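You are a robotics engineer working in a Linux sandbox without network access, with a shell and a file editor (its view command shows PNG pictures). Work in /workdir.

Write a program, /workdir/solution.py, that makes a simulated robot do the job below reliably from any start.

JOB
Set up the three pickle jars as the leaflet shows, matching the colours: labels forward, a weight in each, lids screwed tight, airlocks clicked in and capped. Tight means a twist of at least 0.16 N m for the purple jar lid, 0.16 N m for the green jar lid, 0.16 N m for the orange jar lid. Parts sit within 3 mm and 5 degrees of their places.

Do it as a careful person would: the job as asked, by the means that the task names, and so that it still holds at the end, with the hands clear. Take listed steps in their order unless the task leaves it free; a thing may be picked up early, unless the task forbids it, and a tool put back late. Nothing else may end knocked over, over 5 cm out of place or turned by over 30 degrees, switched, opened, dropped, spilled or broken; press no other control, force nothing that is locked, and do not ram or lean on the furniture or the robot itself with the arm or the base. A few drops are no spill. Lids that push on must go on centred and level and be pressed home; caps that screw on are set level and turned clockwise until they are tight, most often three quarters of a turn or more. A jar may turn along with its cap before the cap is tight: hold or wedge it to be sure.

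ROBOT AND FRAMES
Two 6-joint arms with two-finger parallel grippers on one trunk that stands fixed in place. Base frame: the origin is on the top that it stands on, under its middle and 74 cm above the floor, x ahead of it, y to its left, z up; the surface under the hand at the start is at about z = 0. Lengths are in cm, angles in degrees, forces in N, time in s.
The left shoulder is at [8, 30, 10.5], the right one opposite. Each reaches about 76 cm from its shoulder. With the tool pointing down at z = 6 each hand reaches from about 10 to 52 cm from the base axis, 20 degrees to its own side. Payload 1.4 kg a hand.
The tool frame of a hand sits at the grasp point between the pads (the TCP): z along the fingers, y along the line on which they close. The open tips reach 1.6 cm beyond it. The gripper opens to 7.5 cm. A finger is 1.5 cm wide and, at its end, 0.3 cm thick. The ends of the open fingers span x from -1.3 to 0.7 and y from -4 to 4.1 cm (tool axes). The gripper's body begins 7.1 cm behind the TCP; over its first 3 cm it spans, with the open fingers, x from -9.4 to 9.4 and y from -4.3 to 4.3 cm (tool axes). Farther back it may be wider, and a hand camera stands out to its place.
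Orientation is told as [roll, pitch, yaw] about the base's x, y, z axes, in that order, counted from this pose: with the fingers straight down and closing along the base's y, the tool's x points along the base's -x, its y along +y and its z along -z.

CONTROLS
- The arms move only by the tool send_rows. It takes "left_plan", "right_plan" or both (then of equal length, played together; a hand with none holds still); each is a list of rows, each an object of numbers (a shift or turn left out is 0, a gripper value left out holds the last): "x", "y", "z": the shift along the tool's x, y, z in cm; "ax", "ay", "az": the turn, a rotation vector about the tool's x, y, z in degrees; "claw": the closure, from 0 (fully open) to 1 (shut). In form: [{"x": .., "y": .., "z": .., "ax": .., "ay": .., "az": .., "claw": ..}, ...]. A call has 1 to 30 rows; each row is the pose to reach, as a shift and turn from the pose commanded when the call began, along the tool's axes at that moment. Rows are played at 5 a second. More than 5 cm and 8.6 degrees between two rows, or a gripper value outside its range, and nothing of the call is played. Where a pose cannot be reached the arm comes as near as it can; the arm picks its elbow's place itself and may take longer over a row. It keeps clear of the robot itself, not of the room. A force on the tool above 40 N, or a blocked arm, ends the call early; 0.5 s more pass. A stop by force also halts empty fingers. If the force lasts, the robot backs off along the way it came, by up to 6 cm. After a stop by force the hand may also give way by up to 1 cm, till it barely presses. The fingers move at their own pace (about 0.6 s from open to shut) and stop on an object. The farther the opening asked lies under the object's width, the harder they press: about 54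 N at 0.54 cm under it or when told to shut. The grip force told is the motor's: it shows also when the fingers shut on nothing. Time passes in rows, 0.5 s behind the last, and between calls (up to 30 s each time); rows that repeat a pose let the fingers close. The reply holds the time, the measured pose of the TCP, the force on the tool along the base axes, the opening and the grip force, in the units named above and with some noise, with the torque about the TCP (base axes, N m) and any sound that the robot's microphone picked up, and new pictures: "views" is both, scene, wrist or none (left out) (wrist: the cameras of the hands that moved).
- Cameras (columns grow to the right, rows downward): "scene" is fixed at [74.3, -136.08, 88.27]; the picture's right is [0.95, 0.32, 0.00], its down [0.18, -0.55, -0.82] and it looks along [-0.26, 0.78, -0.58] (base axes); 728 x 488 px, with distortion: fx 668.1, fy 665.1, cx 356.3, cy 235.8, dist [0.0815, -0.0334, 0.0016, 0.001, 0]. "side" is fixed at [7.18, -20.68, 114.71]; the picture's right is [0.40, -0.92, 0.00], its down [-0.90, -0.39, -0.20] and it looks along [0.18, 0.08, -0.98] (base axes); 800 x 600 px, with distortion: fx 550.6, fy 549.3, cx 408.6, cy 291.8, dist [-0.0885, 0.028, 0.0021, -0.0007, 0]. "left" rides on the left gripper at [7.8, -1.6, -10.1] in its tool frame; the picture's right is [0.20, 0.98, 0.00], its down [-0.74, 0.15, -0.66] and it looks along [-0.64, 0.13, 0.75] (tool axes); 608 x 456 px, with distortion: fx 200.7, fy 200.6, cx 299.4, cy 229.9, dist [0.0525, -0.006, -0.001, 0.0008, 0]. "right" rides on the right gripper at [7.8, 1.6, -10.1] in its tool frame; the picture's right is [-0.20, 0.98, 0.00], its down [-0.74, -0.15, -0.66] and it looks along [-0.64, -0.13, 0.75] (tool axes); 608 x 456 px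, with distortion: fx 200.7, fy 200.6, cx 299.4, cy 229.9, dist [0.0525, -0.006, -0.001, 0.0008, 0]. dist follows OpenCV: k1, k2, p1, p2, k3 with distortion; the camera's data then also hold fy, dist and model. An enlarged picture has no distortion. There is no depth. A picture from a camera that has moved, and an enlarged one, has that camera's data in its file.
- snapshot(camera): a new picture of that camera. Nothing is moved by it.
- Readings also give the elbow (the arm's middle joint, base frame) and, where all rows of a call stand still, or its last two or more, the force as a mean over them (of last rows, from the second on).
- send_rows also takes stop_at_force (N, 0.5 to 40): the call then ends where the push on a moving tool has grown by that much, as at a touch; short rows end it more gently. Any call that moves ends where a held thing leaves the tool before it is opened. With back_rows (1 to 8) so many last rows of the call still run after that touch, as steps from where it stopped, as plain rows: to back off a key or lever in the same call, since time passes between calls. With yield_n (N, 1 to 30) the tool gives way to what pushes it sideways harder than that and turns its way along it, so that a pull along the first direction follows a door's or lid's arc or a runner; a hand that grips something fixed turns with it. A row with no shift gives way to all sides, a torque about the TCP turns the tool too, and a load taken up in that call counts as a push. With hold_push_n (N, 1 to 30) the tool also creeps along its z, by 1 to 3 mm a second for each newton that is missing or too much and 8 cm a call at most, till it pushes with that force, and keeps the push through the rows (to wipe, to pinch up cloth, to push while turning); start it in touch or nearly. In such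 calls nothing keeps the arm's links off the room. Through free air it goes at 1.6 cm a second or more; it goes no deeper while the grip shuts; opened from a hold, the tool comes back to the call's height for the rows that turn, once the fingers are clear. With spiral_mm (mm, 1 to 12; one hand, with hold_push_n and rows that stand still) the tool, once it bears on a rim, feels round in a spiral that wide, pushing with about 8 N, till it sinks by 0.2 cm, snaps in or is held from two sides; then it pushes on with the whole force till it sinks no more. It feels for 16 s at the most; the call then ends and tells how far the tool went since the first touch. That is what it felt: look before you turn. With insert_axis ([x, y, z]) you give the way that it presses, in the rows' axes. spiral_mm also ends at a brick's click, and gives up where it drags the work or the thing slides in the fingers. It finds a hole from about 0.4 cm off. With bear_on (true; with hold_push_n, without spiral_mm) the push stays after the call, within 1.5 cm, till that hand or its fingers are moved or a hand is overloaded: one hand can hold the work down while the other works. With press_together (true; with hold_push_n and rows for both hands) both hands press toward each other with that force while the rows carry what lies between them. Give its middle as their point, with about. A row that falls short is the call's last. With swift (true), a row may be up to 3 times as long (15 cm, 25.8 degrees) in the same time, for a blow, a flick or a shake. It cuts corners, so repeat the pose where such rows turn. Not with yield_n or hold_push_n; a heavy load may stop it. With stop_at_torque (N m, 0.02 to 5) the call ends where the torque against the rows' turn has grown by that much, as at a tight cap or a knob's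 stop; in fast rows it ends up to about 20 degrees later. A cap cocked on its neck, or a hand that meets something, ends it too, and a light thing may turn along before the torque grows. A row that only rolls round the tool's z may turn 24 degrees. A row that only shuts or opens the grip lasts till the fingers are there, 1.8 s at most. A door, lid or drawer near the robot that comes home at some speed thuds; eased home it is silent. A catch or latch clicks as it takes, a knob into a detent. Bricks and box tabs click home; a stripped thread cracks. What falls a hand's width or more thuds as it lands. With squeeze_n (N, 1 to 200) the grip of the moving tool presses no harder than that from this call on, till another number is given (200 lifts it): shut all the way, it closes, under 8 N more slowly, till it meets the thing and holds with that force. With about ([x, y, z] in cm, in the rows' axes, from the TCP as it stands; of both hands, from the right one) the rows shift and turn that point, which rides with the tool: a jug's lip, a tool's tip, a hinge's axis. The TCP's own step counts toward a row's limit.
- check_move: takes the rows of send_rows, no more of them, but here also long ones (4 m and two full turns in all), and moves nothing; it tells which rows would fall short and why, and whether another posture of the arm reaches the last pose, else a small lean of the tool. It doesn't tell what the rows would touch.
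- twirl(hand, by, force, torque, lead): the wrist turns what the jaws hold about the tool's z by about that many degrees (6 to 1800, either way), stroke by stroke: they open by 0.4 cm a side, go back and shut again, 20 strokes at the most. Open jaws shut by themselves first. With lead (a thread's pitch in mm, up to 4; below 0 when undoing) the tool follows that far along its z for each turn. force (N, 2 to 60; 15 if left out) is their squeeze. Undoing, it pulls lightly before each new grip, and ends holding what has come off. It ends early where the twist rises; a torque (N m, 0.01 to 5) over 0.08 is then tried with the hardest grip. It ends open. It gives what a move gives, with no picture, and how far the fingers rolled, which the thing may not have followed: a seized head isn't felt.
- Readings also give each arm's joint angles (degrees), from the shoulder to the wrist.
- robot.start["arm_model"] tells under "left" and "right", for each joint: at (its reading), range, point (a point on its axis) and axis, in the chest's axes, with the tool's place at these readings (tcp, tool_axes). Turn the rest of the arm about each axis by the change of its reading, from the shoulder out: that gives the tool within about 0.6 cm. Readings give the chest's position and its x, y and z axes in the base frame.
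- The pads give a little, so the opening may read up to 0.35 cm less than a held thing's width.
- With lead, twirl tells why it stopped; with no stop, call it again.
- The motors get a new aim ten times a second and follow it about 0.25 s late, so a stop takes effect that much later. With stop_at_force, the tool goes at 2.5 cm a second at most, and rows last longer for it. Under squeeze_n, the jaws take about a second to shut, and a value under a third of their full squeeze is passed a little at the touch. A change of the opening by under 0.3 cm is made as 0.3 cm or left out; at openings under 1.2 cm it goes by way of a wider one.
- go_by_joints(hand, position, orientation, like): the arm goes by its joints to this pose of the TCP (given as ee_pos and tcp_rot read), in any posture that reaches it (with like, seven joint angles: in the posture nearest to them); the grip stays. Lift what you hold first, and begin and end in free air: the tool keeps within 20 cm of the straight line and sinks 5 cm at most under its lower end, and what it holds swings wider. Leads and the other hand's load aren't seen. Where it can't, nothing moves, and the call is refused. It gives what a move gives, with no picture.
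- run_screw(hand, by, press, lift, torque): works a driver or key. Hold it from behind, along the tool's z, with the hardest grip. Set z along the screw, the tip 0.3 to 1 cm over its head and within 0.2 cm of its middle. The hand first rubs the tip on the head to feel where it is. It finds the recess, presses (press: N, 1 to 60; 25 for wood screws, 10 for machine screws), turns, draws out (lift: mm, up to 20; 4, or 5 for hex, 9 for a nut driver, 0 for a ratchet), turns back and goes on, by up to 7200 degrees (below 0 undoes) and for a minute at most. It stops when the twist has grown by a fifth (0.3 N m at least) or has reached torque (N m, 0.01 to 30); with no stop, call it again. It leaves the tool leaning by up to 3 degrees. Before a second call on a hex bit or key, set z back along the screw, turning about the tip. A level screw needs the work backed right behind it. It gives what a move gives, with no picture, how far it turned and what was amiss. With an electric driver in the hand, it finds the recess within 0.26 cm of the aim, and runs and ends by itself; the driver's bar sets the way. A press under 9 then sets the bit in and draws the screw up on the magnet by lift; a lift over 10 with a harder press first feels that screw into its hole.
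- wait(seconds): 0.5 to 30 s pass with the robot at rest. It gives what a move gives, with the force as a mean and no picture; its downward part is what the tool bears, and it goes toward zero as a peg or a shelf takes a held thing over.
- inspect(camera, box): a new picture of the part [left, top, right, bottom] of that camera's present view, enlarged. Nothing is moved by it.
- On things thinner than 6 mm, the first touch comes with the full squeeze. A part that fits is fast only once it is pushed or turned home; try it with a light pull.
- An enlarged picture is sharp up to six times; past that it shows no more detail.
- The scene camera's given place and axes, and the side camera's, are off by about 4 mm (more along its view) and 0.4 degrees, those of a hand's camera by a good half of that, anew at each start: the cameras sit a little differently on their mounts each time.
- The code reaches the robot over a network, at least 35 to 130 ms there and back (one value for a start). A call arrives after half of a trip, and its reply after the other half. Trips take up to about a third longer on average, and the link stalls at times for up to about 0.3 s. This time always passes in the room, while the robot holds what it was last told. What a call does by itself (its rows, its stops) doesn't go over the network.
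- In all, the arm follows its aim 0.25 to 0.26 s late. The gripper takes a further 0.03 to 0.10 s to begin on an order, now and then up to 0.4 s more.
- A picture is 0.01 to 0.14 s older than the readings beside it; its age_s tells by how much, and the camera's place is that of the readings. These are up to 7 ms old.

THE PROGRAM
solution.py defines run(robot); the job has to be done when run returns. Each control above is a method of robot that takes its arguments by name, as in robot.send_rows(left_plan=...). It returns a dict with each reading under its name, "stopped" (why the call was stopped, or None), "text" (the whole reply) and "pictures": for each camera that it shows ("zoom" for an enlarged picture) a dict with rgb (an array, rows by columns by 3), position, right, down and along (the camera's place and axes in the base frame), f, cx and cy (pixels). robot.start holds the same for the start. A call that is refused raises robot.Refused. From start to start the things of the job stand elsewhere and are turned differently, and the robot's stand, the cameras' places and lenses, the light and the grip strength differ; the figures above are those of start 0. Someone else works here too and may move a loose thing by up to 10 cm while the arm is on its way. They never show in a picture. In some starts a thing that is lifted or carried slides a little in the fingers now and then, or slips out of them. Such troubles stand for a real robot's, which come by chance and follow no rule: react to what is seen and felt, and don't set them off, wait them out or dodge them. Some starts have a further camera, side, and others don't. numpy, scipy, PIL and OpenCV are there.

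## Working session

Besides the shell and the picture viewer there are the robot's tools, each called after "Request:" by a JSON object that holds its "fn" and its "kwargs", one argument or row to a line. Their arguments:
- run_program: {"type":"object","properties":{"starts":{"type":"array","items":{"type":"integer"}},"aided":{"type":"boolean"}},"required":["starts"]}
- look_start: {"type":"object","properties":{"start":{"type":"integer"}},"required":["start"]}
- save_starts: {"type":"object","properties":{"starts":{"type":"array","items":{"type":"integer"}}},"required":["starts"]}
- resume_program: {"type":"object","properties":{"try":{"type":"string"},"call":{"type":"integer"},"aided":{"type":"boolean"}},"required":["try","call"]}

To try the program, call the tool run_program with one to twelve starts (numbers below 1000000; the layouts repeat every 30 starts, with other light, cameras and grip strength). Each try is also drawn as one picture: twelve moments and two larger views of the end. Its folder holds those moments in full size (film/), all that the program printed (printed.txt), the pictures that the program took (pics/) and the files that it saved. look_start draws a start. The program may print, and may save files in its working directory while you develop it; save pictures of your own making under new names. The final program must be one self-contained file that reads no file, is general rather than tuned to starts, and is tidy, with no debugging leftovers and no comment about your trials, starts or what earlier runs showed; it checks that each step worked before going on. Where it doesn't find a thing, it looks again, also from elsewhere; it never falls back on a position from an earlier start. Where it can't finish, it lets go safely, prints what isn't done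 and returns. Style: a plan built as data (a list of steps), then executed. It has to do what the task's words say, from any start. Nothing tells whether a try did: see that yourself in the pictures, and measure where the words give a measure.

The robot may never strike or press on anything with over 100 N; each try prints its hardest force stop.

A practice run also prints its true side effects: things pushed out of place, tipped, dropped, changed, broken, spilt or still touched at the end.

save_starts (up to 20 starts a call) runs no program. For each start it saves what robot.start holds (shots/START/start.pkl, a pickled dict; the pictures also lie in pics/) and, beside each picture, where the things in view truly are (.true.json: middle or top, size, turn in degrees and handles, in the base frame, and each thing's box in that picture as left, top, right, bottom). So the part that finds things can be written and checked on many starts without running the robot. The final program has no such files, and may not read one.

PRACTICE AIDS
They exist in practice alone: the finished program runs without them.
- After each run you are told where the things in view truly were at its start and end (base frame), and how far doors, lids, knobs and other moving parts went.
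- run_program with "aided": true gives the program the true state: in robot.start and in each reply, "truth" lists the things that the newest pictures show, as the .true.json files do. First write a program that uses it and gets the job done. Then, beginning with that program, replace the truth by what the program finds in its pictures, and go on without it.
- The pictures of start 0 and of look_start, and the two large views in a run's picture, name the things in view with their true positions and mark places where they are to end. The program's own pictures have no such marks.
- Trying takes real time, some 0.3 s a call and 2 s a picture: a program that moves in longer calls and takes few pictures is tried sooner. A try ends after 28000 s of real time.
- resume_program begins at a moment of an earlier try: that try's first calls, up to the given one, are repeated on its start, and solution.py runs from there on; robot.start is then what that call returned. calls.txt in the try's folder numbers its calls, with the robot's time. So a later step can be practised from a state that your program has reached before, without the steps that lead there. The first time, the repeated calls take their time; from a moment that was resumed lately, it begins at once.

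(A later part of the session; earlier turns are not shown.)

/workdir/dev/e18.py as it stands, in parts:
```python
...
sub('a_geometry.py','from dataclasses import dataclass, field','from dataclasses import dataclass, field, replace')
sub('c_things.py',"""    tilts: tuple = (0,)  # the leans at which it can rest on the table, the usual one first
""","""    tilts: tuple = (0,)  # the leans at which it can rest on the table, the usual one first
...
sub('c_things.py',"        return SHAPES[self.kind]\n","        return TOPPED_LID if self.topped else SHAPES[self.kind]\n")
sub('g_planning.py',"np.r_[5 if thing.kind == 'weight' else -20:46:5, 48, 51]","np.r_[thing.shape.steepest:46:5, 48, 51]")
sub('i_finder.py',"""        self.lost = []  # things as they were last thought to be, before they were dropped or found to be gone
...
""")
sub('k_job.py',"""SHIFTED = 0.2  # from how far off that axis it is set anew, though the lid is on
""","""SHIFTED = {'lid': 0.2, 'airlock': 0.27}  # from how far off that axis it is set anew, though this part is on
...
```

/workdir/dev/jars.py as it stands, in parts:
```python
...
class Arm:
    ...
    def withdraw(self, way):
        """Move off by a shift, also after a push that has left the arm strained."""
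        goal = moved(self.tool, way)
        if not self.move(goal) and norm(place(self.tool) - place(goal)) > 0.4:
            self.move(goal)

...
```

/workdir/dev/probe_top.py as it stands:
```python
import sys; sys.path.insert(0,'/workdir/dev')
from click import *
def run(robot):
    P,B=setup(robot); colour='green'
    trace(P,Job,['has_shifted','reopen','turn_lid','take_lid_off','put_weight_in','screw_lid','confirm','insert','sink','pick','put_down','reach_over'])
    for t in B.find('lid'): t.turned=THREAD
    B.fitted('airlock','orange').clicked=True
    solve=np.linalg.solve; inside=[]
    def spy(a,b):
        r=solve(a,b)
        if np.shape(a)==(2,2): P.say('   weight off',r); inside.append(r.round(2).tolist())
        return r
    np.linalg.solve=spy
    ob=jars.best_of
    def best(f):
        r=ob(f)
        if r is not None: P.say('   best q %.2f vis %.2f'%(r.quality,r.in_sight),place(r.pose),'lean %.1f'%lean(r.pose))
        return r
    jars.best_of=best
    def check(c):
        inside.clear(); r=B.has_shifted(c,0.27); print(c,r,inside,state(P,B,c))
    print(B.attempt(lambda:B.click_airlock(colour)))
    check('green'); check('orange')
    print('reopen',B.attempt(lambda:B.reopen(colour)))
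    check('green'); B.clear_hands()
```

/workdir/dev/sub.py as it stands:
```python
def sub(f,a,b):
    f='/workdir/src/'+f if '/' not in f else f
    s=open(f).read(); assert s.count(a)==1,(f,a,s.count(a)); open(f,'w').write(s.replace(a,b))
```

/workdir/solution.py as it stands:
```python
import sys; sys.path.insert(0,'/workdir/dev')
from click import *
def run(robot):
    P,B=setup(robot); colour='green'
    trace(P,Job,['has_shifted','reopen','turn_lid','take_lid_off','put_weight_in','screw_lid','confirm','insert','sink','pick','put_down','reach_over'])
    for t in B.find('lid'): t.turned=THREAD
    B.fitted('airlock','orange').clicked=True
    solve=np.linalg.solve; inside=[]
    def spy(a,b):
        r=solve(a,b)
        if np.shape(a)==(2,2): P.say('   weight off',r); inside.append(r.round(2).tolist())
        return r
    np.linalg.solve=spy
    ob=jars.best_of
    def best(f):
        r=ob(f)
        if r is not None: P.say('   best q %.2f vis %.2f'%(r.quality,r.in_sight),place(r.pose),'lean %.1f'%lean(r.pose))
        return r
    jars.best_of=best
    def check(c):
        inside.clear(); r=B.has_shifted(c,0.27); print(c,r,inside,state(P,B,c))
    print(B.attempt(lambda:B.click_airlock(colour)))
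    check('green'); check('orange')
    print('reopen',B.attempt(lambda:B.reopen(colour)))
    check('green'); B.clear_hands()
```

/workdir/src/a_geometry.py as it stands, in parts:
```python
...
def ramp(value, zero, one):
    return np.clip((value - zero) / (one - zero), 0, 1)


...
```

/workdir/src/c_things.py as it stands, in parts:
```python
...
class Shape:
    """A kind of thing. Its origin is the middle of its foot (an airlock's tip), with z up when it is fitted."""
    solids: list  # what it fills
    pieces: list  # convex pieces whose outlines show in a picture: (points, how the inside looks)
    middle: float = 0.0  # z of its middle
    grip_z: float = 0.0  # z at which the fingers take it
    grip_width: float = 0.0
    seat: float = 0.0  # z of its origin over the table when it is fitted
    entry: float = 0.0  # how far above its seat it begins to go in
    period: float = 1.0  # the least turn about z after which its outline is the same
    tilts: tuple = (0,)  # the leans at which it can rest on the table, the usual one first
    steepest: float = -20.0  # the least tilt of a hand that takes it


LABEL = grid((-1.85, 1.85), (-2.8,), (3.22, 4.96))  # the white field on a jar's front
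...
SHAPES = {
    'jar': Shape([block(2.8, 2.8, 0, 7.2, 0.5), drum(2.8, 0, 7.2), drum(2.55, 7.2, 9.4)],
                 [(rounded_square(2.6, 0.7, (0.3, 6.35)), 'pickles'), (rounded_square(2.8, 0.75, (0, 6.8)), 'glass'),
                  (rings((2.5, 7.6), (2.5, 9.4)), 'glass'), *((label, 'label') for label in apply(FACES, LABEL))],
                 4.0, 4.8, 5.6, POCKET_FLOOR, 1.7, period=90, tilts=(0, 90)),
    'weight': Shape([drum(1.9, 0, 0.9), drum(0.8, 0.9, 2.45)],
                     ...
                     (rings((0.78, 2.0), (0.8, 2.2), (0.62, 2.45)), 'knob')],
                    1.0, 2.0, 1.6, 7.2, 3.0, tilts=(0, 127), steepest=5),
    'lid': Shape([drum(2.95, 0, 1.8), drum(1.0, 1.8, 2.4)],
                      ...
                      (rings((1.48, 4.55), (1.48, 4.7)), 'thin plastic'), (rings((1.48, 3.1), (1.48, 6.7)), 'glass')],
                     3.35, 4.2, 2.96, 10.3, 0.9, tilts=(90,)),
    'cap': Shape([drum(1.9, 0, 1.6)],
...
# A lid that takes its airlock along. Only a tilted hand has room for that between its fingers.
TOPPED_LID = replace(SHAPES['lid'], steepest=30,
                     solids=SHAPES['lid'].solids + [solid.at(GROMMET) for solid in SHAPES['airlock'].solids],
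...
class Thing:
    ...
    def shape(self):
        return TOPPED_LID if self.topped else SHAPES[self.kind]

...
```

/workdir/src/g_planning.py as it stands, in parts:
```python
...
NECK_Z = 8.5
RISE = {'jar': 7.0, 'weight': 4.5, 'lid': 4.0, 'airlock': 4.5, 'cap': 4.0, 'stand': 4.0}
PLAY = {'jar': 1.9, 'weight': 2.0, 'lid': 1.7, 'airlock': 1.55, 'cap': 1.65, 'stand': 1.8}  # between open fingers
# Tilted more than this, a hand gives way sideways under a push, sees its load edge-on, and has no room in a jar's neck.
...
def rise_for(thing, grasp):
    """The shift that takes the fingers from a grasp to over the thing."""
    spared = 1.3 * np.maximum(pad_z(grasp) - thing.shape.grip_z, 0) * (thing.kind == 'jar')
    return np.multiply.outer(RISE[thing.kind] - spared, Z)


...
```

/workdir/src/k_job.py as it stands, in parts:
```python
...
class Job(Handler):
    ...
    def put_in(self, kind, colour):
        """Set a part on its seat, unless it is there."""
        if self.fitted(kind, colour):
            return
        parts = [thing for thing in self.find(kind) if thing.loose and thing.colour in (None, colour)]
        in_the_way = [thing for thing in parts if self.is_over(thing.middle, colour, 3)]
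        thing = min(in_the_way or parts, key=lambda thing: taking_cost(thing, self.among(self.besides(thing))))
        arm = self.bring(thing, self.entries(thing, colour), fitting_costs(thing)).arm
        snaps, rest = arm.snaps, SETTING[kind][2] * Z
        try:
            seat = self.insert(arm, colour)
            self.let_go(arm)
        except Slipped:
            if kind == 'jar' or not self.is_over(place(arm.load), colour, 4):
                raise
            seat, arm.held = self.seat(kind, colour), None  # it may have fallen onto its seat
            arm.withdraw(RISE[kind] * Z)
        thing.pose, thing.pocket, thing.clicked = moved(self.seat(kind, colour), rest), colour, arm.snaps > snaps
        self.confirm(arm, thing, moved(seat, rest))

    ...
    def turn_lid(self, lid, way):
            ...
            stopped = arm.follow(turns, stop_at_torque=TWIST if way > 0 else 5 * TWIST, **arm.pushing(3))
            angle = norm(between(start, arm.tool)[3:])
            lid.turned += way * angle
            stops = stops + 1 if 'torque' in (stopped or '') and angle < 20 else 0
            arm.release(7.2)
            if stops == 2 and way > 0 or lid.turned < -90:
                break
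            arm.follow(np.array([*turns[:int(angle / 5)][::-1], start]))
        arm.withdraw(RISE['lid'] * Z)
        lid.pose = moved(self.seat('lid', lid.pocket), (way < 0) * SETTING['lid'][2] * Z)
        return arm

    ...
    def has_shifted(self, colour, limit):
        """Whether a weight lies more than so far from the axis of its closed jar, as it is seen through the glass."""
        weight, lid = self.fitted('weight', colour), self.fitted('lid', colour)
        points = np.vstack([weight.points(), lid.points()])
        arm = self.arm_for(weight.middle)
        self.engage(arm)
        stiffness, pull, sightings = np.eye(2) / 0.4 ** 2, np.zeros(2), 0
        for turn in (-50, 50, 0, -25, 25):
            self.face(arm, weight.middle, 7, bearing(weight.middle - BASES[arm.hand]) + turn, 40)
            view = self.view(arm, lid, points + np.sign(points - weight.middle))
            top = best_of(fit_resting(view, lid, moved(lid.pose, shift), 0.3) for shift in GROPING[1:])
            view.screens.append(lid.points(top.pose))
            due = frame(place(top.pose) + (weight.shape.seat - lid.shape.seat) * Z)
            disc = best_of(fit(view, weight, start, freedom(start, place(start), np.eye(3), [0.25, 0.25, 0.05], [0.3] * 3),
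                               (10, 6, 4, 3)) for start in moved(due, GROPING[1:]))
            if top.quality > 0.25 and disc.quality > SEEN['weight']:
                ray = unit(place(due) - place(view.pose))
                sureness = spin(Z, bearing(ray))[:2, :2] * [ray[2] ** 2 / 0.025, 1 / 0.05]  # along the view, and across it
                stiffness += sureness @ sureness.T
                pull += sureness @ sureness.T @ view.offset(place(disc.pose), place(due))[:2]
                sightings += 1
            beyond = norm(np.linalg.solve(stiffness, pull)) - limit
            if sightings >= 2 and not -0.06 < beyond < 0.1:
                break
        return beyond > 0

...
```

View /tmp/m.png

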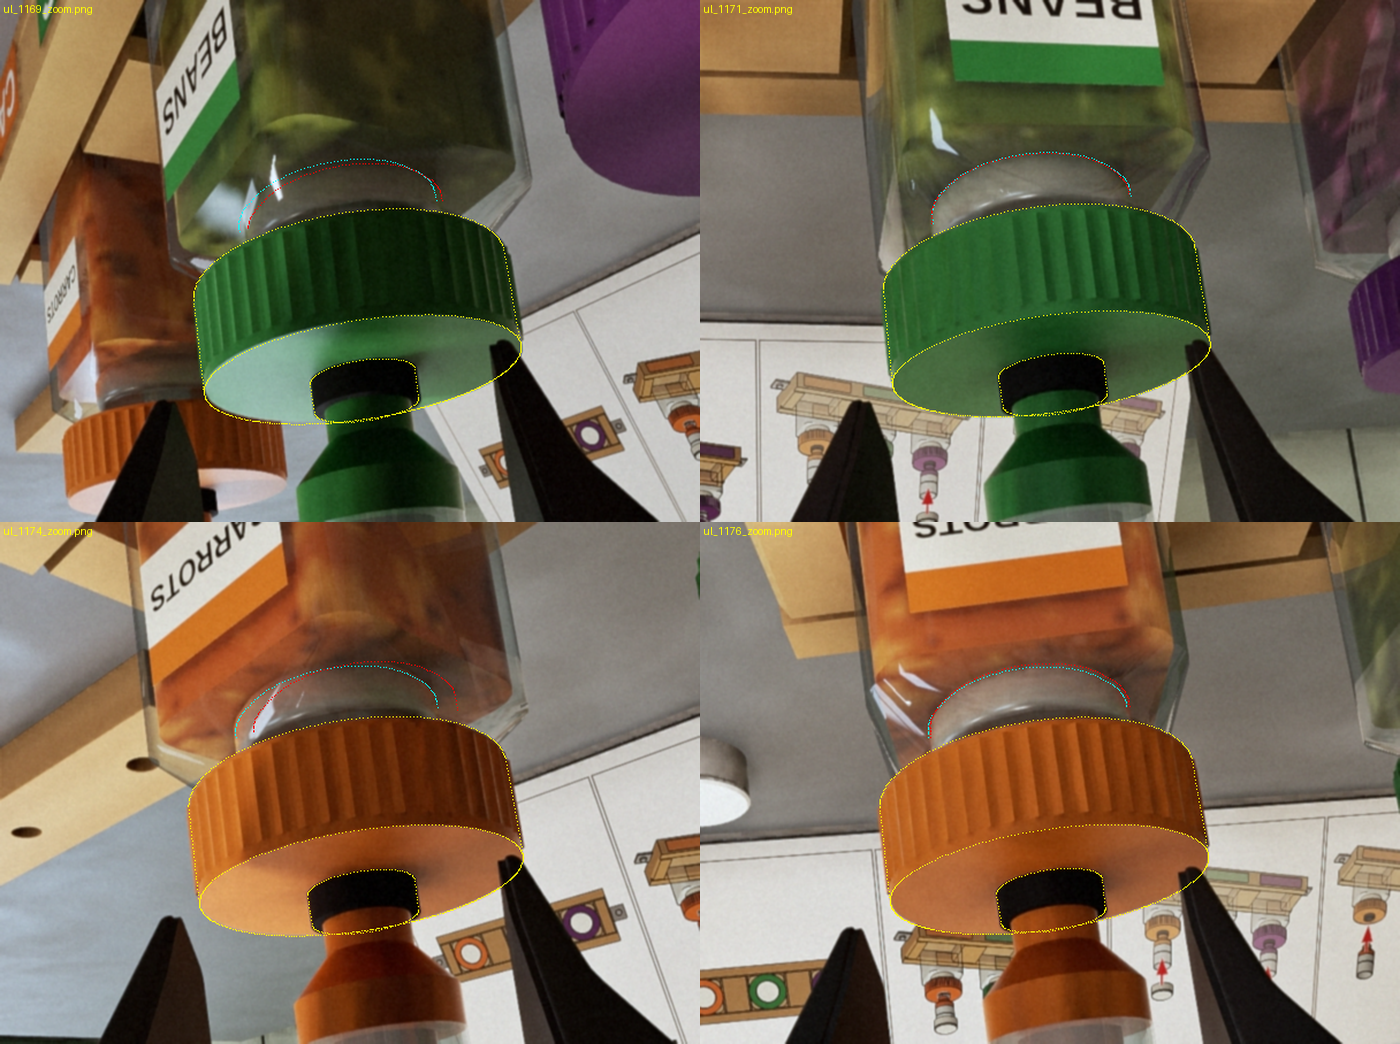

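```bash
cd /workdir/dev && grep -n "RISE" ../src/*.py && cat > e19.py <<'EOF'
from sub import sub
sub('c_things.py',"""    steepest: float = -20.0  # the least tilt of a hand that takes it
""","""    steepest: float = -20.0  # the least tilt of a hand that takes it
    rise: float = 4.0  # how far the fingers go up from there to be clear of it
""")
sub('c_things.py',"period=90, tilts=(0, 90)),","period=90, tilts=(0, 90), rise=7),")
sub('c_things.py',"tilts=(0, 127), steepest=5),","tilts=(0, 127), steepest=5, rise=4.5),")
sub('c_things.py',"10.3, 0.9, tilts=(90,)),","10.3, 0.9, tilts=(90,), rise=4.5),")
sub('c_things.py',"replace(SHAPES['lid'], steepest=30,","replace(SHAPES['lid'], steepest=30, rise=8.3,")
sub('g_planning.py',"RISE = {'jar': 7.0, 'weight': 4.5, 'lid': 4.0, 'airlock': 4.5, 'cap': 4.0, 'stand': 4.0}\n","")
sub('g_planning.py',"RISE[thing.kind] - spared","thing.shape.rise - spared")
sub('k_job.py',"arm.withdraw(RISE[kind] * Z)","arm.withdraw(thing.shape.rise * Z)")
sub('k_job.py',"arm.withdraw(RISE['lid'] * Z)","arm.withdraw(lid.shape.rise * Z)")
sub('k_job.py',"""                stiffness += sureness @ sureness.T
""","""                sureness *= ramp(disc.quality, 0.35, 0.75)  # a poor fit may lie on a glare in the glass
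                stiffness += sureness @ sureness.T
""")
sub('k_job.py',"if sightings >= 2 and not -0.06 < beyond < 0.1:","if sightings >= 2 and beyond < -0.06 or sightings >= 3 and beyond > 0.1:")
EOF
python e19.py && cd .. && bash dev/build.sh && grep -n "RISE" src/*.py; grep -n "def ramp" -A3 src/a_geometry.py; cd dev; sed -i 's/    check(.green.); check(.orange.)/    check("orange")/' probe_top.py; sed -i "s/^    print('reopen'.*/    jars.ATTEMPTS=2; B.search=lambda: None; print('reopen',B.attempt(lambda:B.reopen(colour)))/" probe_top.py; cp probe_top.py ../solution.py; (OMP_NUM_THREADS=1 nice python mockjob.py > /tmp/mock_all.txt 2>&1 &)
```

```text
../src/g_planning.py:6:RISE = {'jar': 7.0, 'weight': 4.5, 'lid': 4.0, 'airlock': 4.5, 'cap': 4.0, 'stand': 4.0}
../src/g_planning.py:59:    return np.multiply.outer(RISE[thing.kind] - spared, Z)
../src/k_job.py:136:            arm.withdraw(RISE[kind] * Z)
../src/k_job.py:261:        arm.withdraw(RISE['lid'] * Z)
47:def ramp(value, zero, one):
48-    return np.clip((value - zero) / (one - zero), 0, 1)
49-
50-
```

Request:
{"fn": "resume_program", "kwargs": {
  "try": "047_start200",
  "call": 1078,
  "aided": true
}}

```text
start 200: the program ran to its end; ended at 2191 s after 203 calls; force stops 0; side effects: none; picture: runs/054_start200/film.png
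truly, at the start (base frame, cm): jar of cabbage middle [18.5, -2.8, 4.7], turned 98.0 degrees; pickle weight middle [30.5, -30.7, 1.2], turned -124.0 degrees; airlock cap middle [81.3, -30.2, 0.8], turned -76.0 degrees; jar of beans middle [29.8, 26.2, 4.7], turned 149.0 degrees; pickle weight middle [30.2, -18.1, 1.2], turned -178.0 degrees; airlock cap middle [57.6, -39.9, 0.8], turned 152.0 degrees; jar of carrots middle [42.2, -31.9, 4.7], turned -61.0 degrees; pickle weight middle [33.7, -45.7, 1.2], turned 60.0 degrees; airlock cap middle [64.9, -20.9, 0.8], turned -179.0 degrees; purple jar lid middle [24.7, 15.0, 1.2], turned -179.0 degrees; purple airlock middle [55.3, -28.9, 1.5], turned -17.0 degrees; green jar lid middle [20.7, -20.3, 1.2], turned 75.0 degrees; green airlock middle [56.9, -58.8, 1.5], turned 21.0 degrees; orange jar lid middle [38.9, 3.3, 1.2], turned 48.0 degrees; orange airlock middle [47.9, -47.4, 1.5], turned -134.0 degrees; airlock stand middle [65.8, -33.9, 0.9], turned -45.0 degrees
truly, at the end (base frame, cm): jar of cabbage middle [33.3, -9.2, 5.5], turned -46.0 degrees; pickle weight middle [40.4, -16.3, 8.4], turned -99.0 degrees; airlock cap middle [36.5, 12.0, 0.8], turned -21.0 degrees; jar of beans middle [40.3, -16.2, 5.5], turned -45.0 degrees; pickle weight middle [33.3, -9.1, 8.4], turned 156.0 degrees; airlock cap middle [57.6, -39.9, 0.8], turned 152.0 degrees; jar of carrots middle [47.3, -23.3, 5.5], turned -45.0 degrees; pickle weight middle [47.2, -23.4, 8.4], turned 96.0 degrees; airlock cap middle [64.9, -20.9, 0.8], turned -179.0 degrees; purple jar lid middle [33.3, -9.2, 10.0], turned 145.0 degrees; purple airlock middle [20.4, -35.3, 1.5], turned -59.0 degrees; green jar lid middle [40.3, -16.2, 10.0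], turned -163.0 degrees; green airlock middle [40.3, -16.2, 13.7], turned -130.0 degrees; orange jar lid middle [47.3, -23.3, 10.0], turned -11.0 degrees; orange airlock middle [47.3, -23.3, 13.7], turned -170.0 degrees; airlock stand middle [63.9, -33.5, 0.9], turned -49.0 degrees
[('purple jar', 'purple'), ('weight', 'green'), ('cap', None), ('green jar', 'green'), ('weight', 'purple'), ('cap', None), ('orange jar', 'orange'), ('weight', 'orange'), ('cap', None), ('purple lid', 'purple'), ('purple airlock', None), ('green lid', 'green'), ('green airlock', 'green'), ('orange lid', 'orange'), ('orange airlock', 'orange'), ('rack', None), ('stand', None), ('leaflet', None)]
None
orange False [[0.02, 0.25], [-0.01, 0.1]] a 47.3 -23.3 13.7 j 47.3 -23.3 t0 w 47.2 -23.4
reopen None
green False [[0.03, -0.05], [0.06, -0.07]] a 40.3 -16.2 13.7 j 40.3 -16.2 t0 w 40.4 -16.3
```

```bash
cd /workdir; cat /tmp/mock_all.txt | cut -c1-150 | grep -v "\[\]$"; wc -l /tmp/mock_all.txt; grep -v "send_rows" runs/054_start200/log.txt | grep -v "~" | uniq | cut -c1-150 | head -90; grep "~" runs/054_start200/log.txt | grep -i "weight\|jar of" | cut -c1-150 | head -30
```

```text
19 /tmp/mock_all.txt
[0] == reach_over green airlock@[ 40.38 -16.5   13.65] 5.6 (15, 10, 20, 30, 40) 4.51
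[2]    best q 0.17 vis 1.00 [ 38.75 -17.96  10.1 ] lean 2.5
[2]    best q 0.52 vis 1.00 [ 40.32 -16.43  10.3 ] lean 0.8
[18] == has_shifted orange 0.27
[20]    best q 0.78 vis 0.67 [ 47.53 -23.57   8.69] lean 0.2
[20]    best q 0.52 vis 0.32 [ 47.6  -23.29   7.07] lean 0.1
[20]    weight off [0.02 0.25]
[22]    best q 0.65 vis 0.70 [ 47.42 -23.59   8.55] lean 0.3
[22]    best q 0.70 vis 0.33 [ 47.37 -23.56   6.91] lean 0.1
[22]    weight off [-0.01  0.1 ]
[22] == reopen green
[22] == take_lid_off green
[22] == turn_lid green lid@[ 40.38 -16.5   10.  ] -1
[22] == reach_over green lid@[ 40.38 -16.5   10.  ] 1.35 (20, 30, 40) 7.5
[25]    best q 0.53 vis 1.00 [ 40.35 -16.48   8.77] lean 0.1
[25]    best q 0.53 vis 1.00 [ 40.35 -16.49   8.77] lean 0.1
[77] == pick green lid@[ 40.38 -16.5   10.8 ] Move(right cost 2.4 final to [ 36. -28.   0.] tilts [30. 30.])
[80]    best q 0.53 vis 0.97 [ 40.46 -16.44   9.46] lean 0.0
[82]    best q 0.52 vis 0.97 [ 40.43 -16.36   9.51] lean 0.0
[87] == put_down right arr(1, 4, 4)
[96]    best q 0.56 vis 1.00 [ 36.02 -28.09  -0.1 ] lean 0.1
[96] == put_weight_in green
[96] == reach_over weight@[ 40.38 -16.5    8.2 ] 2.2 (22, 17, 27, 32, 40) 2.2
[99]    best q 0.77 vis 1.00 [ 40.49 -16.55   7.12] lean 0.5
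[100]    best q 0.77 vis 1.00 [ 40.49 -16.55   7.12] lean 0.4
[100]    best q 0.84 vis 0.53 [ 40.49 -16.48   0.69] lean 0.1
[100] == screw_lid green
[102] == pick green lid@[ 36.02 -28.08   1.2 ] Move(right cost 3.9 final to [ 40.38 -16.5   10.7 ] tilts [30.02 30.  ])
[105]    best q 0.56 vis 1.00 [ 36.01 -28.06  -0.13] lean 0.1
[106]    best q 0.56 vis 1.00 [ 36.03 -28.07  -0.12] lean 0.2
[112] == insert right green
[116]    best q 1.05 vis 0.65 [ 40.55 -16.36   0.62] lean 0.4
[121]    best q 1.11 vis 0.60 [ 40.54 -16.4    0.61] lean 0.3
[128] == sink right [ 40.48 -16.46   8.82]
[134] == confirm right green lid@[ 40.37 -16.49  10.8 ] [ 40.48 -16.46   9.62]
[135]    best q 0.53 vis 1.00 [ 40.36 -16.44   9.5 ] lean 0.0
[135]    best q 0.53 vis 1.00 [ 40.37 -16.44   9.5 ] lean 0.0
[135] == turn_lid green lid@[ 40.37 -16.49  10.8 ] 1
[135] == reach_over green lid@[ 40.37 -16.49  10.8 ] 1.35 (20, 30, 40) 7.5
[137]    best q 0.54 vis 1.00 [ 40.34 -16.41   9.59] lean 0.1
[189] == confirm right green lid@[ 40.37 -16.49  10.  ] [ 40.35 -16.48   8.8 ]
[190]    best q 0.52 vis 1.00 [ 40.38 -16.41   8.71] lean 0.5
[190] == has_shifted green 0.27
[192]    best q 0.50 vis 0.77 [ 40.46 -16.37   8.83] lean 0.6
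[192]    best q 0.59 vis 0.31 [ 40.51 -16.42   7.22] lean 0.1
[192]    weight off [ 0.03 -0.05]
[194]    best q 0.62 vis 0.79 [ 40.51 -16.34   8.58] lean 0.3
[194]    best q 0.86 vis 0.31 [ 40.59 -16.37   6.94] lean 0.2
[194]    weight off [ 0.06 -0.07]
[20]    ~ pickle weight [40.3, -16.2, 8.4] -> [40.3, -16.3, 8.4] yaw -100.0 -100.0 tilt 0
[20]    ~ jar of beans [40.3, -16.2, 5.5] -> [40.2, -16.3, 5.5] yaw -46.0 -45.0 tilt 0
[76]    ~ pickle weight [40.3, -16.3, 8.4] -> [40.4, -16.3, 8.4] yaw -100.0 -98.0 tilt 0
[76]    ~ jar of beans [40.2, -16.3, 5.5] -> [40.3, -16.3, 5.5] yaw -45.0 -43.0 tilt 0
[135]    ~ pickle weight [40.4, -16.3, 8.4] -> [40.4, -16.4, 8.4] yaw -98.0 -98.0 tilt 0
[189]    ~ pickle weight [40.4, -16.4, 8.4] -> [40.4, -16.3, 8.4] yaw -98.0 -99.0 tilt 0
[189]    ~ jar of beans [40.3, -16.3, 5.5] -> [40.3, -16.2, 5.5] yaw -44.0 -45.0 tilt 0
```

```bash
cd /workdir && grep "stop_at_torque" runs/054_start200/log.txt | sed "s/'insert_axis': \[[^]]*\]//" | cut -c1-230; grep "~" runs/054_start200/log.txt | grep "green" | cut -c1-150 | tail; cat /tmp/mock_all.txt | cut -c1-150 | grep -v "\[\]$"; wc -l /tmp/mock_all.txt
```

```text
[31] send_rows {'right_plan': 24, 'stop_at_torque': 1.5, 'hold_push_n': 3, } t 1838.5 pos [40.11, -16.74, 11.31] F [-1.8, -0.7, 4.2] T [0.0, 0.18, -0.05] w 5.79 27.8
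[37] send_rows {'right_plan': 24, 'stop_at_torque': 1.5, 'hold_push_n': 3, } t 1856.8 pos [40.1, -16.69, 11.16] F [-2.1, -0.4, 4.2] T [0.04, 0.06, -0.09] w 5.79 8.4
[44] send_rows {'right_plan': 24, 'stop_at_torque': 1.5, 'hold_push_n': 3, } t 1875.8 pos [40.19, -16.74, 11.26] F [-1.1, -0.8, 2.8] T [0.05, 0.04, -0.06] w 5.79 3.9
[51] send_rows {'right_plan': 24, 'stop_at_torque': 1.5, 'hold_push_n': 3, } t 1893.4 pos [40.12, -16.75, 11.46] F [2.1, 0.2, 6.3] T [0.02, 0.11, -0.11] w 5.83 6.8
[58] send_rows {'right_plan': 24, 'stop_at_torque': 1.5, 'hold_push_n': 3, } t 1912.0 pos [40.16, -16.66, 11.58] F [-3.6, -0.3, 2.3] T [0.05, -0.06, -0.08] w 5.83 9.1
[64] send_rows {'right_plan': 24, 'stop_at_torque': 1.5, 'hold_push_n': 3, } t 1930.0 pos [40.17, -16.63, 11.72] F [-2.3, -0.7, 3.8] T [-0.04, -0.04, -0.07] w 5.76 6.0
[71] send_rows {'right_plan': 24, 'stop_at_torque': 1.5, 'hold_push_n': 3, } t 1948.4 pos [40.18, -16.67, 11.82] F [-2.4, -0.1, 2.9] T [0.02, 0.03, -0.03] w 5.81 6.9
[142] send_rows {'right_plan': 24, 'stop_at_torque': 0.3, 'hold_push_n': 3, } t 2056.9 pos [40.03, -15.67, 11.88] F [-1.7, -1.7, 3.8] T [-0.04, 0.0, 0.03] w 5.81 5.7
[147] send_rows {'right_plan': 24, 'stop_at_torque': 0.3, 'hold_push_n': 3, } t 2073.7 pos [39.92, -15.67, 11.69] F [-2.3, -0.7, 3.2] T [-0.11, 0.05, 0.04] w 5.74 7.3
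[155] send_rows {'right_plan': 24, 'stop_at_torque': 0.3, 'hold_push_n': 3, } t 2093.1 pos [39.94, -15.57, 11.64] F [-2.7, -1.3, 3.2] T [0.07, -0.08, 0.05] w 5.83 6.5
[161] send_rows {'right_plan': 24, 'stop_at_torque': 0.3, 'hold_push_n': 3, } t 2110.7 pos [39.93, -15.67, 11.54] F [-2.8, -2.0, 3.4] T [-0.06, 0.1, 0.05] w 5.81 8.7
[166] send_rows {'right_plan': 24, 'stop_at_torque': 0.3, 'hold_push_n': 3, } t 2127.0 pos [39.81, -15.51, 11.24] F [-2.3, -1.7, 3.1] T [0.04, 0.02, 0.07] w 5.74 6.2
[171] send_rows {'right_plan': 24, 'stop_at_torque': 0.3, 'hold_push_n': 3, } t 2143.7 pos [40.03, -15.75, 11.04] F [-2.3, -1.9, 3.0] T [-0.01, 0.0, 0.15] w 5.81 4.6
[178] send_rows {'right_plan': 24, 'stop_at_torque': 0.3, 'hold_push_n': 3, } t 2158.4 pos [40.06, -16.38, 11.36] F [-1.3, -0.6, -1.8] T [0.12, -0.03, -0.02] w 5.79 26.6 STOP stopped in row 4 (right hand): the torque grew by the a
[185] send_rows {'right_plan': 24, 'stop_at_torque': 0.3, 'hold_push_n': 3, } t 2167.6 pos [40.12, -16.63, 11.19] F [-2.3, -1.3, 0.0] T [0.02, -0.01, -0.02] w 5.74 27.2 STOP stopped in row 2 (right hand): the torque grew by the am
[96]    ~ green jar lid [35.9, -27.9, 4.2] -> [36.0, -28.0, 1.2] yaw 174.0 174.0 tilt 0
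[96]    ~ green airlock [35.9, -27.9, 7.9] -> [36.0, -28.0, 4.9] yaw -152.0 -152.0 tilt 0
[112]    ~ green airlock [36.0, -28.0, 4.9] -> [36.1, -27.9, 7.8] yaw -152.0 -152.0 tilt 0
[114]    ~ green airlock [36.1, -27.9, 7.8] -> [40.1, -16.3, 17.2] yaw -152.0 -128.0 tilt 0
[119]    ~ green airlock [40.1, -16.3, 17.2] -> [40.3, -16.3, 15.8] yaw -128.0 -128.0 tilt 0
[123]    ~ green airlock [40.3, -16.3, 15.8] -> [40.4, -16.2, 15.7] yaw -128.0 -128.0 tilt 1
[135]    ~ green jar lid [40.4, -16.2, 12.1] -> [40.3, -16.3, 10.8] yaw -161.0 -161.0 tilt 0
[135]    ~ green airlock [40.4, -16.2, 15.7] -> [40.3, -16.3, 14.5] yaw -128.0 -128.0 tilt 0
[189]    ~ green jar lid [40.3, -16.3, 10.8] -> [40.3, -16.2, 10.0] yaw -161.0 -163.0 tilt 0
[189]    ~ green airlock [40.3, -16.3, 14.5] -> [40.3, -16.2, 13.7] yaw -128.0 -130.0 tilt 0
19 /tmp/mock_all.txt
```

View /workdir/runs/054_start200/film.png

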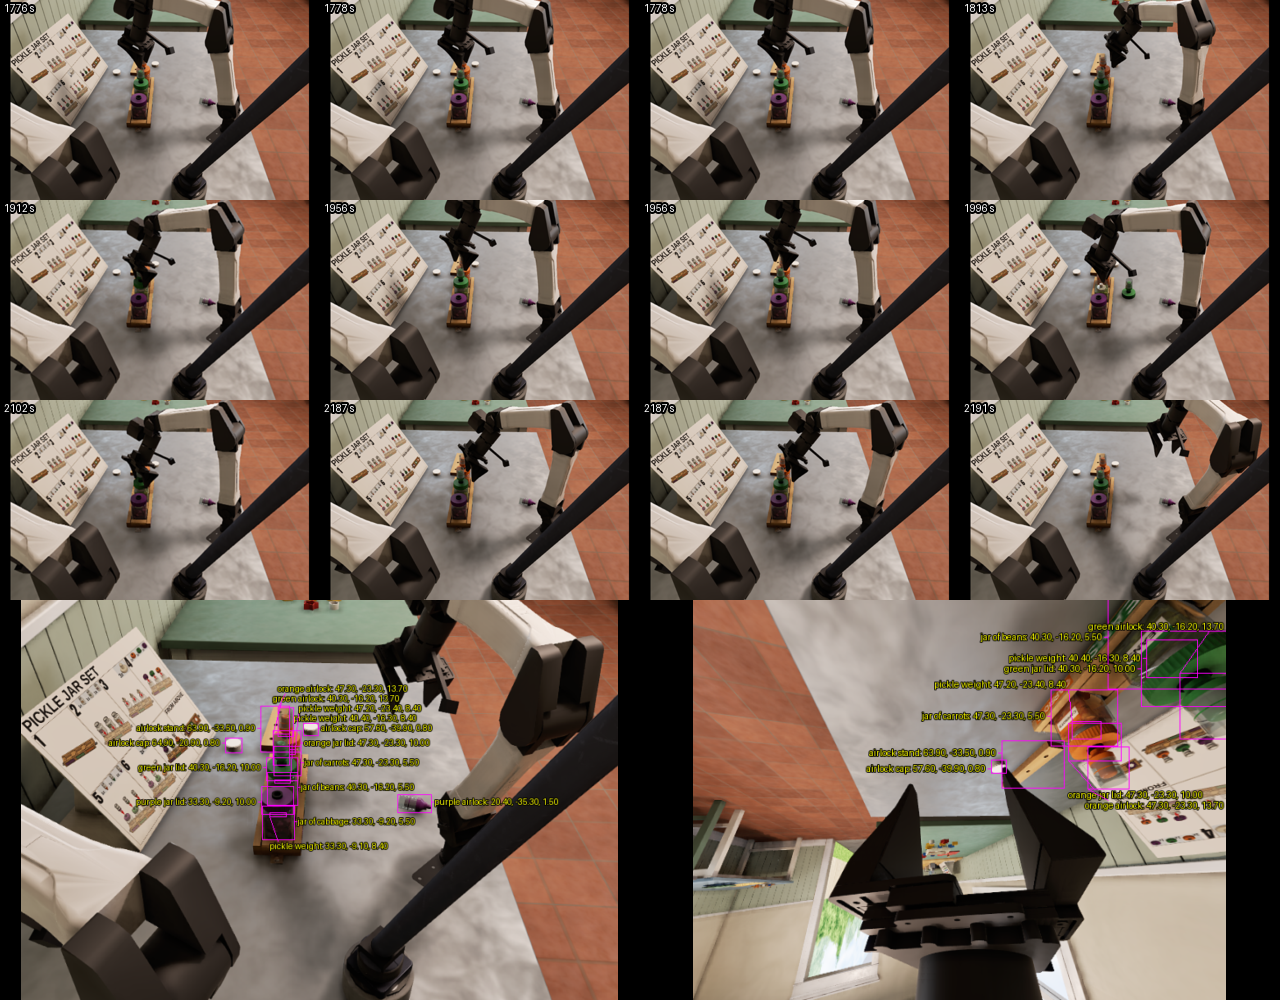

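```bash
cd /workdir && rm -rf src_055 && cp -r src src_055 && cp dev/jars.py dev/final_055.py && cp dev/jars.py solution.py; for i in $(seq 50); do pgrep -f mockjob.py >/dev/null || break; sleep 8; done; cut -c1-200 /tmp/mock_all.txt | grep -v "ok.*\[\]$"; wc -l /tmp/mock_all.txt; python -m pyflakes solution.py 2>&1 | head; diff dev/final_047.py solution.py | grep "^>" | cut -c1-150
```

```text
30 /tmp/mock_all.txt
python3.13: No module named pyflakes
> from dataclasses import dataclass, field, replace
>     steepest: float = -20.0  # the least tilt of a hand that takes it
>     rise: float = 4.0  # how far the fingers go up from there to be clear of it
>                  4.0, 4.8, 5.6, POCKET_FLOOR, 1.7, period=90, tilts=(0, 90), rise=7),
>                     1.0, 2.0, 1.6, 7.2, 3.0, tilts=(0, 127), steepest=5, rise=4.5),
>                      3.35, 4.2, 2.96, 10.3, 0.9, tilts=(90,), rise=4.5),
> GROMMET = frame((SHAPES['airlock'].seat - SHAPES['lid'].seat) * Z)
> # A lid that takes its airlock along. Only a tilted hand has room for that between its fingers.
> TOPPED_LID = replace(SHAPES['lid'], steepest=30, rise=8.3,
>                      solids=SHAPES['lid'].solids + [solid.at(GROMMET) for solid in SHAPES['airlock'].solids],
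>                      pieces=SHAPES['lid'].pieces + [(apply(GROMMET, points), look) for points, look in SHAPES['airlock'].pieces[2:]])
>     topped: bool = False  # whether a lid takes its airlock along
>         return TOPPED_LID if self.topped else SHAPES[self.kind]
>             azimuths, tilts, rolls = grid(sides, np.r_[thing.shape.steepest:46:5, 48, 51], (0,)).T
>     return np.multiply.outer(thing.shape.rise - spared, Z)
>         self.riding = []  # the airlock that counts as a part of its lid while the jar is being opened again
>         known = collections.Counter((thing.kind, thing.colour) for thing in self.things + self.riding)
>         return list(collections.Counter(WANTED) - known)
> SHIFTED = {'lid': 0.2, 'airlock': 0.27}  # from how far off that axis it is set anew, though this part is on
>         self.flaws = {}  # for each colour, what has been done, but not as well as asked
>             arm.withdraw(thing.shape.rise * Z)
>         azimuths, slants = grid(AZIMUTHS, np.maximum(tilts, thing.shape.steepest)).T
>         for tilt in np.maximum((20, 25, 15, 30, 35, 40, 45), lid.shape.steepest):
>         arm.withdraw(lid.shape.rise * Z)
>     def has_shifted(self, colour, limit):
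>         """Whether a weight lies more than so far from the axis of its closed jar, as it is seen through the glass."""
>                 sureness *= ramp(disc.quality, 0.35, 0.75)  # a poor fit may lie on a glare in the glass
>             beyond = norm(np.linalg.solve(stiffness, pull)) - limit
>             if sightings >= 2 and beyond < -0.06 or sightings >= 3 and beyond > 0.1:
>         return beyond > 0
>     def reopen(self, colour):
>         """Open a jar, set its weight right and close it again. An airlock that is clicked in stays in the lid."""
>         self.reopened = colour
>         self.riding += [airlock for airlock in self.find('airlock', colour) if airlock.clicked]
>         self.things = self.besides(*self.riding)
>         lid, = self.find('lid', colour)
>         lid.topped = bool(self.riding)
>         self.take_lid_off(colour)
>         self.put_weight_in(colour)
>         self.screw_lid(colour)
>         self.things += self.riding
>         self.reopened, self.riding, lid.topped = None, [], False
> 
>     def check_weight(self, last_part, colour):
>         """Set a weight right, if it has shifted while the last part went on."""
>             if self.reopened != colour and not self.has_shifted(colour, SHIFTED[last_part] + 0.02 * count):
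>                 self.flaws.pop(colour, None)
>                 self.flaws[colour] = f'The weight in the {colour} jar does not stay in the middle.'
>                 return
>             self.reopen(colour)
>         stages = [[('stand the {} jar in its pocket, label forward', self.put_in, 'jar')],
>                   [('put a weight in the {} jar', self.put_weight_in)],
>                   [('screw the {} lid on', self.screw_lid)],
>                   [('see that the weight lies in the middle of the {} jar', self.check_weight, 'lid')],
>                   [('click the {} airlock in', self.click_airlock),
>                    ('see that the weight still lies in the middle of the {} jar', self.check_weight, 'airlock')],
>                   [('cap the {} airlock', self.put_in, 'cap')]]
>                 *((text.format(colour), functools.partial(*call, colour))
>                   for stage in stages for colour in self.order() for text, *call in stage),
>         print(*job.flaws.values(), 'The job is not finished.', sep='\n')
```

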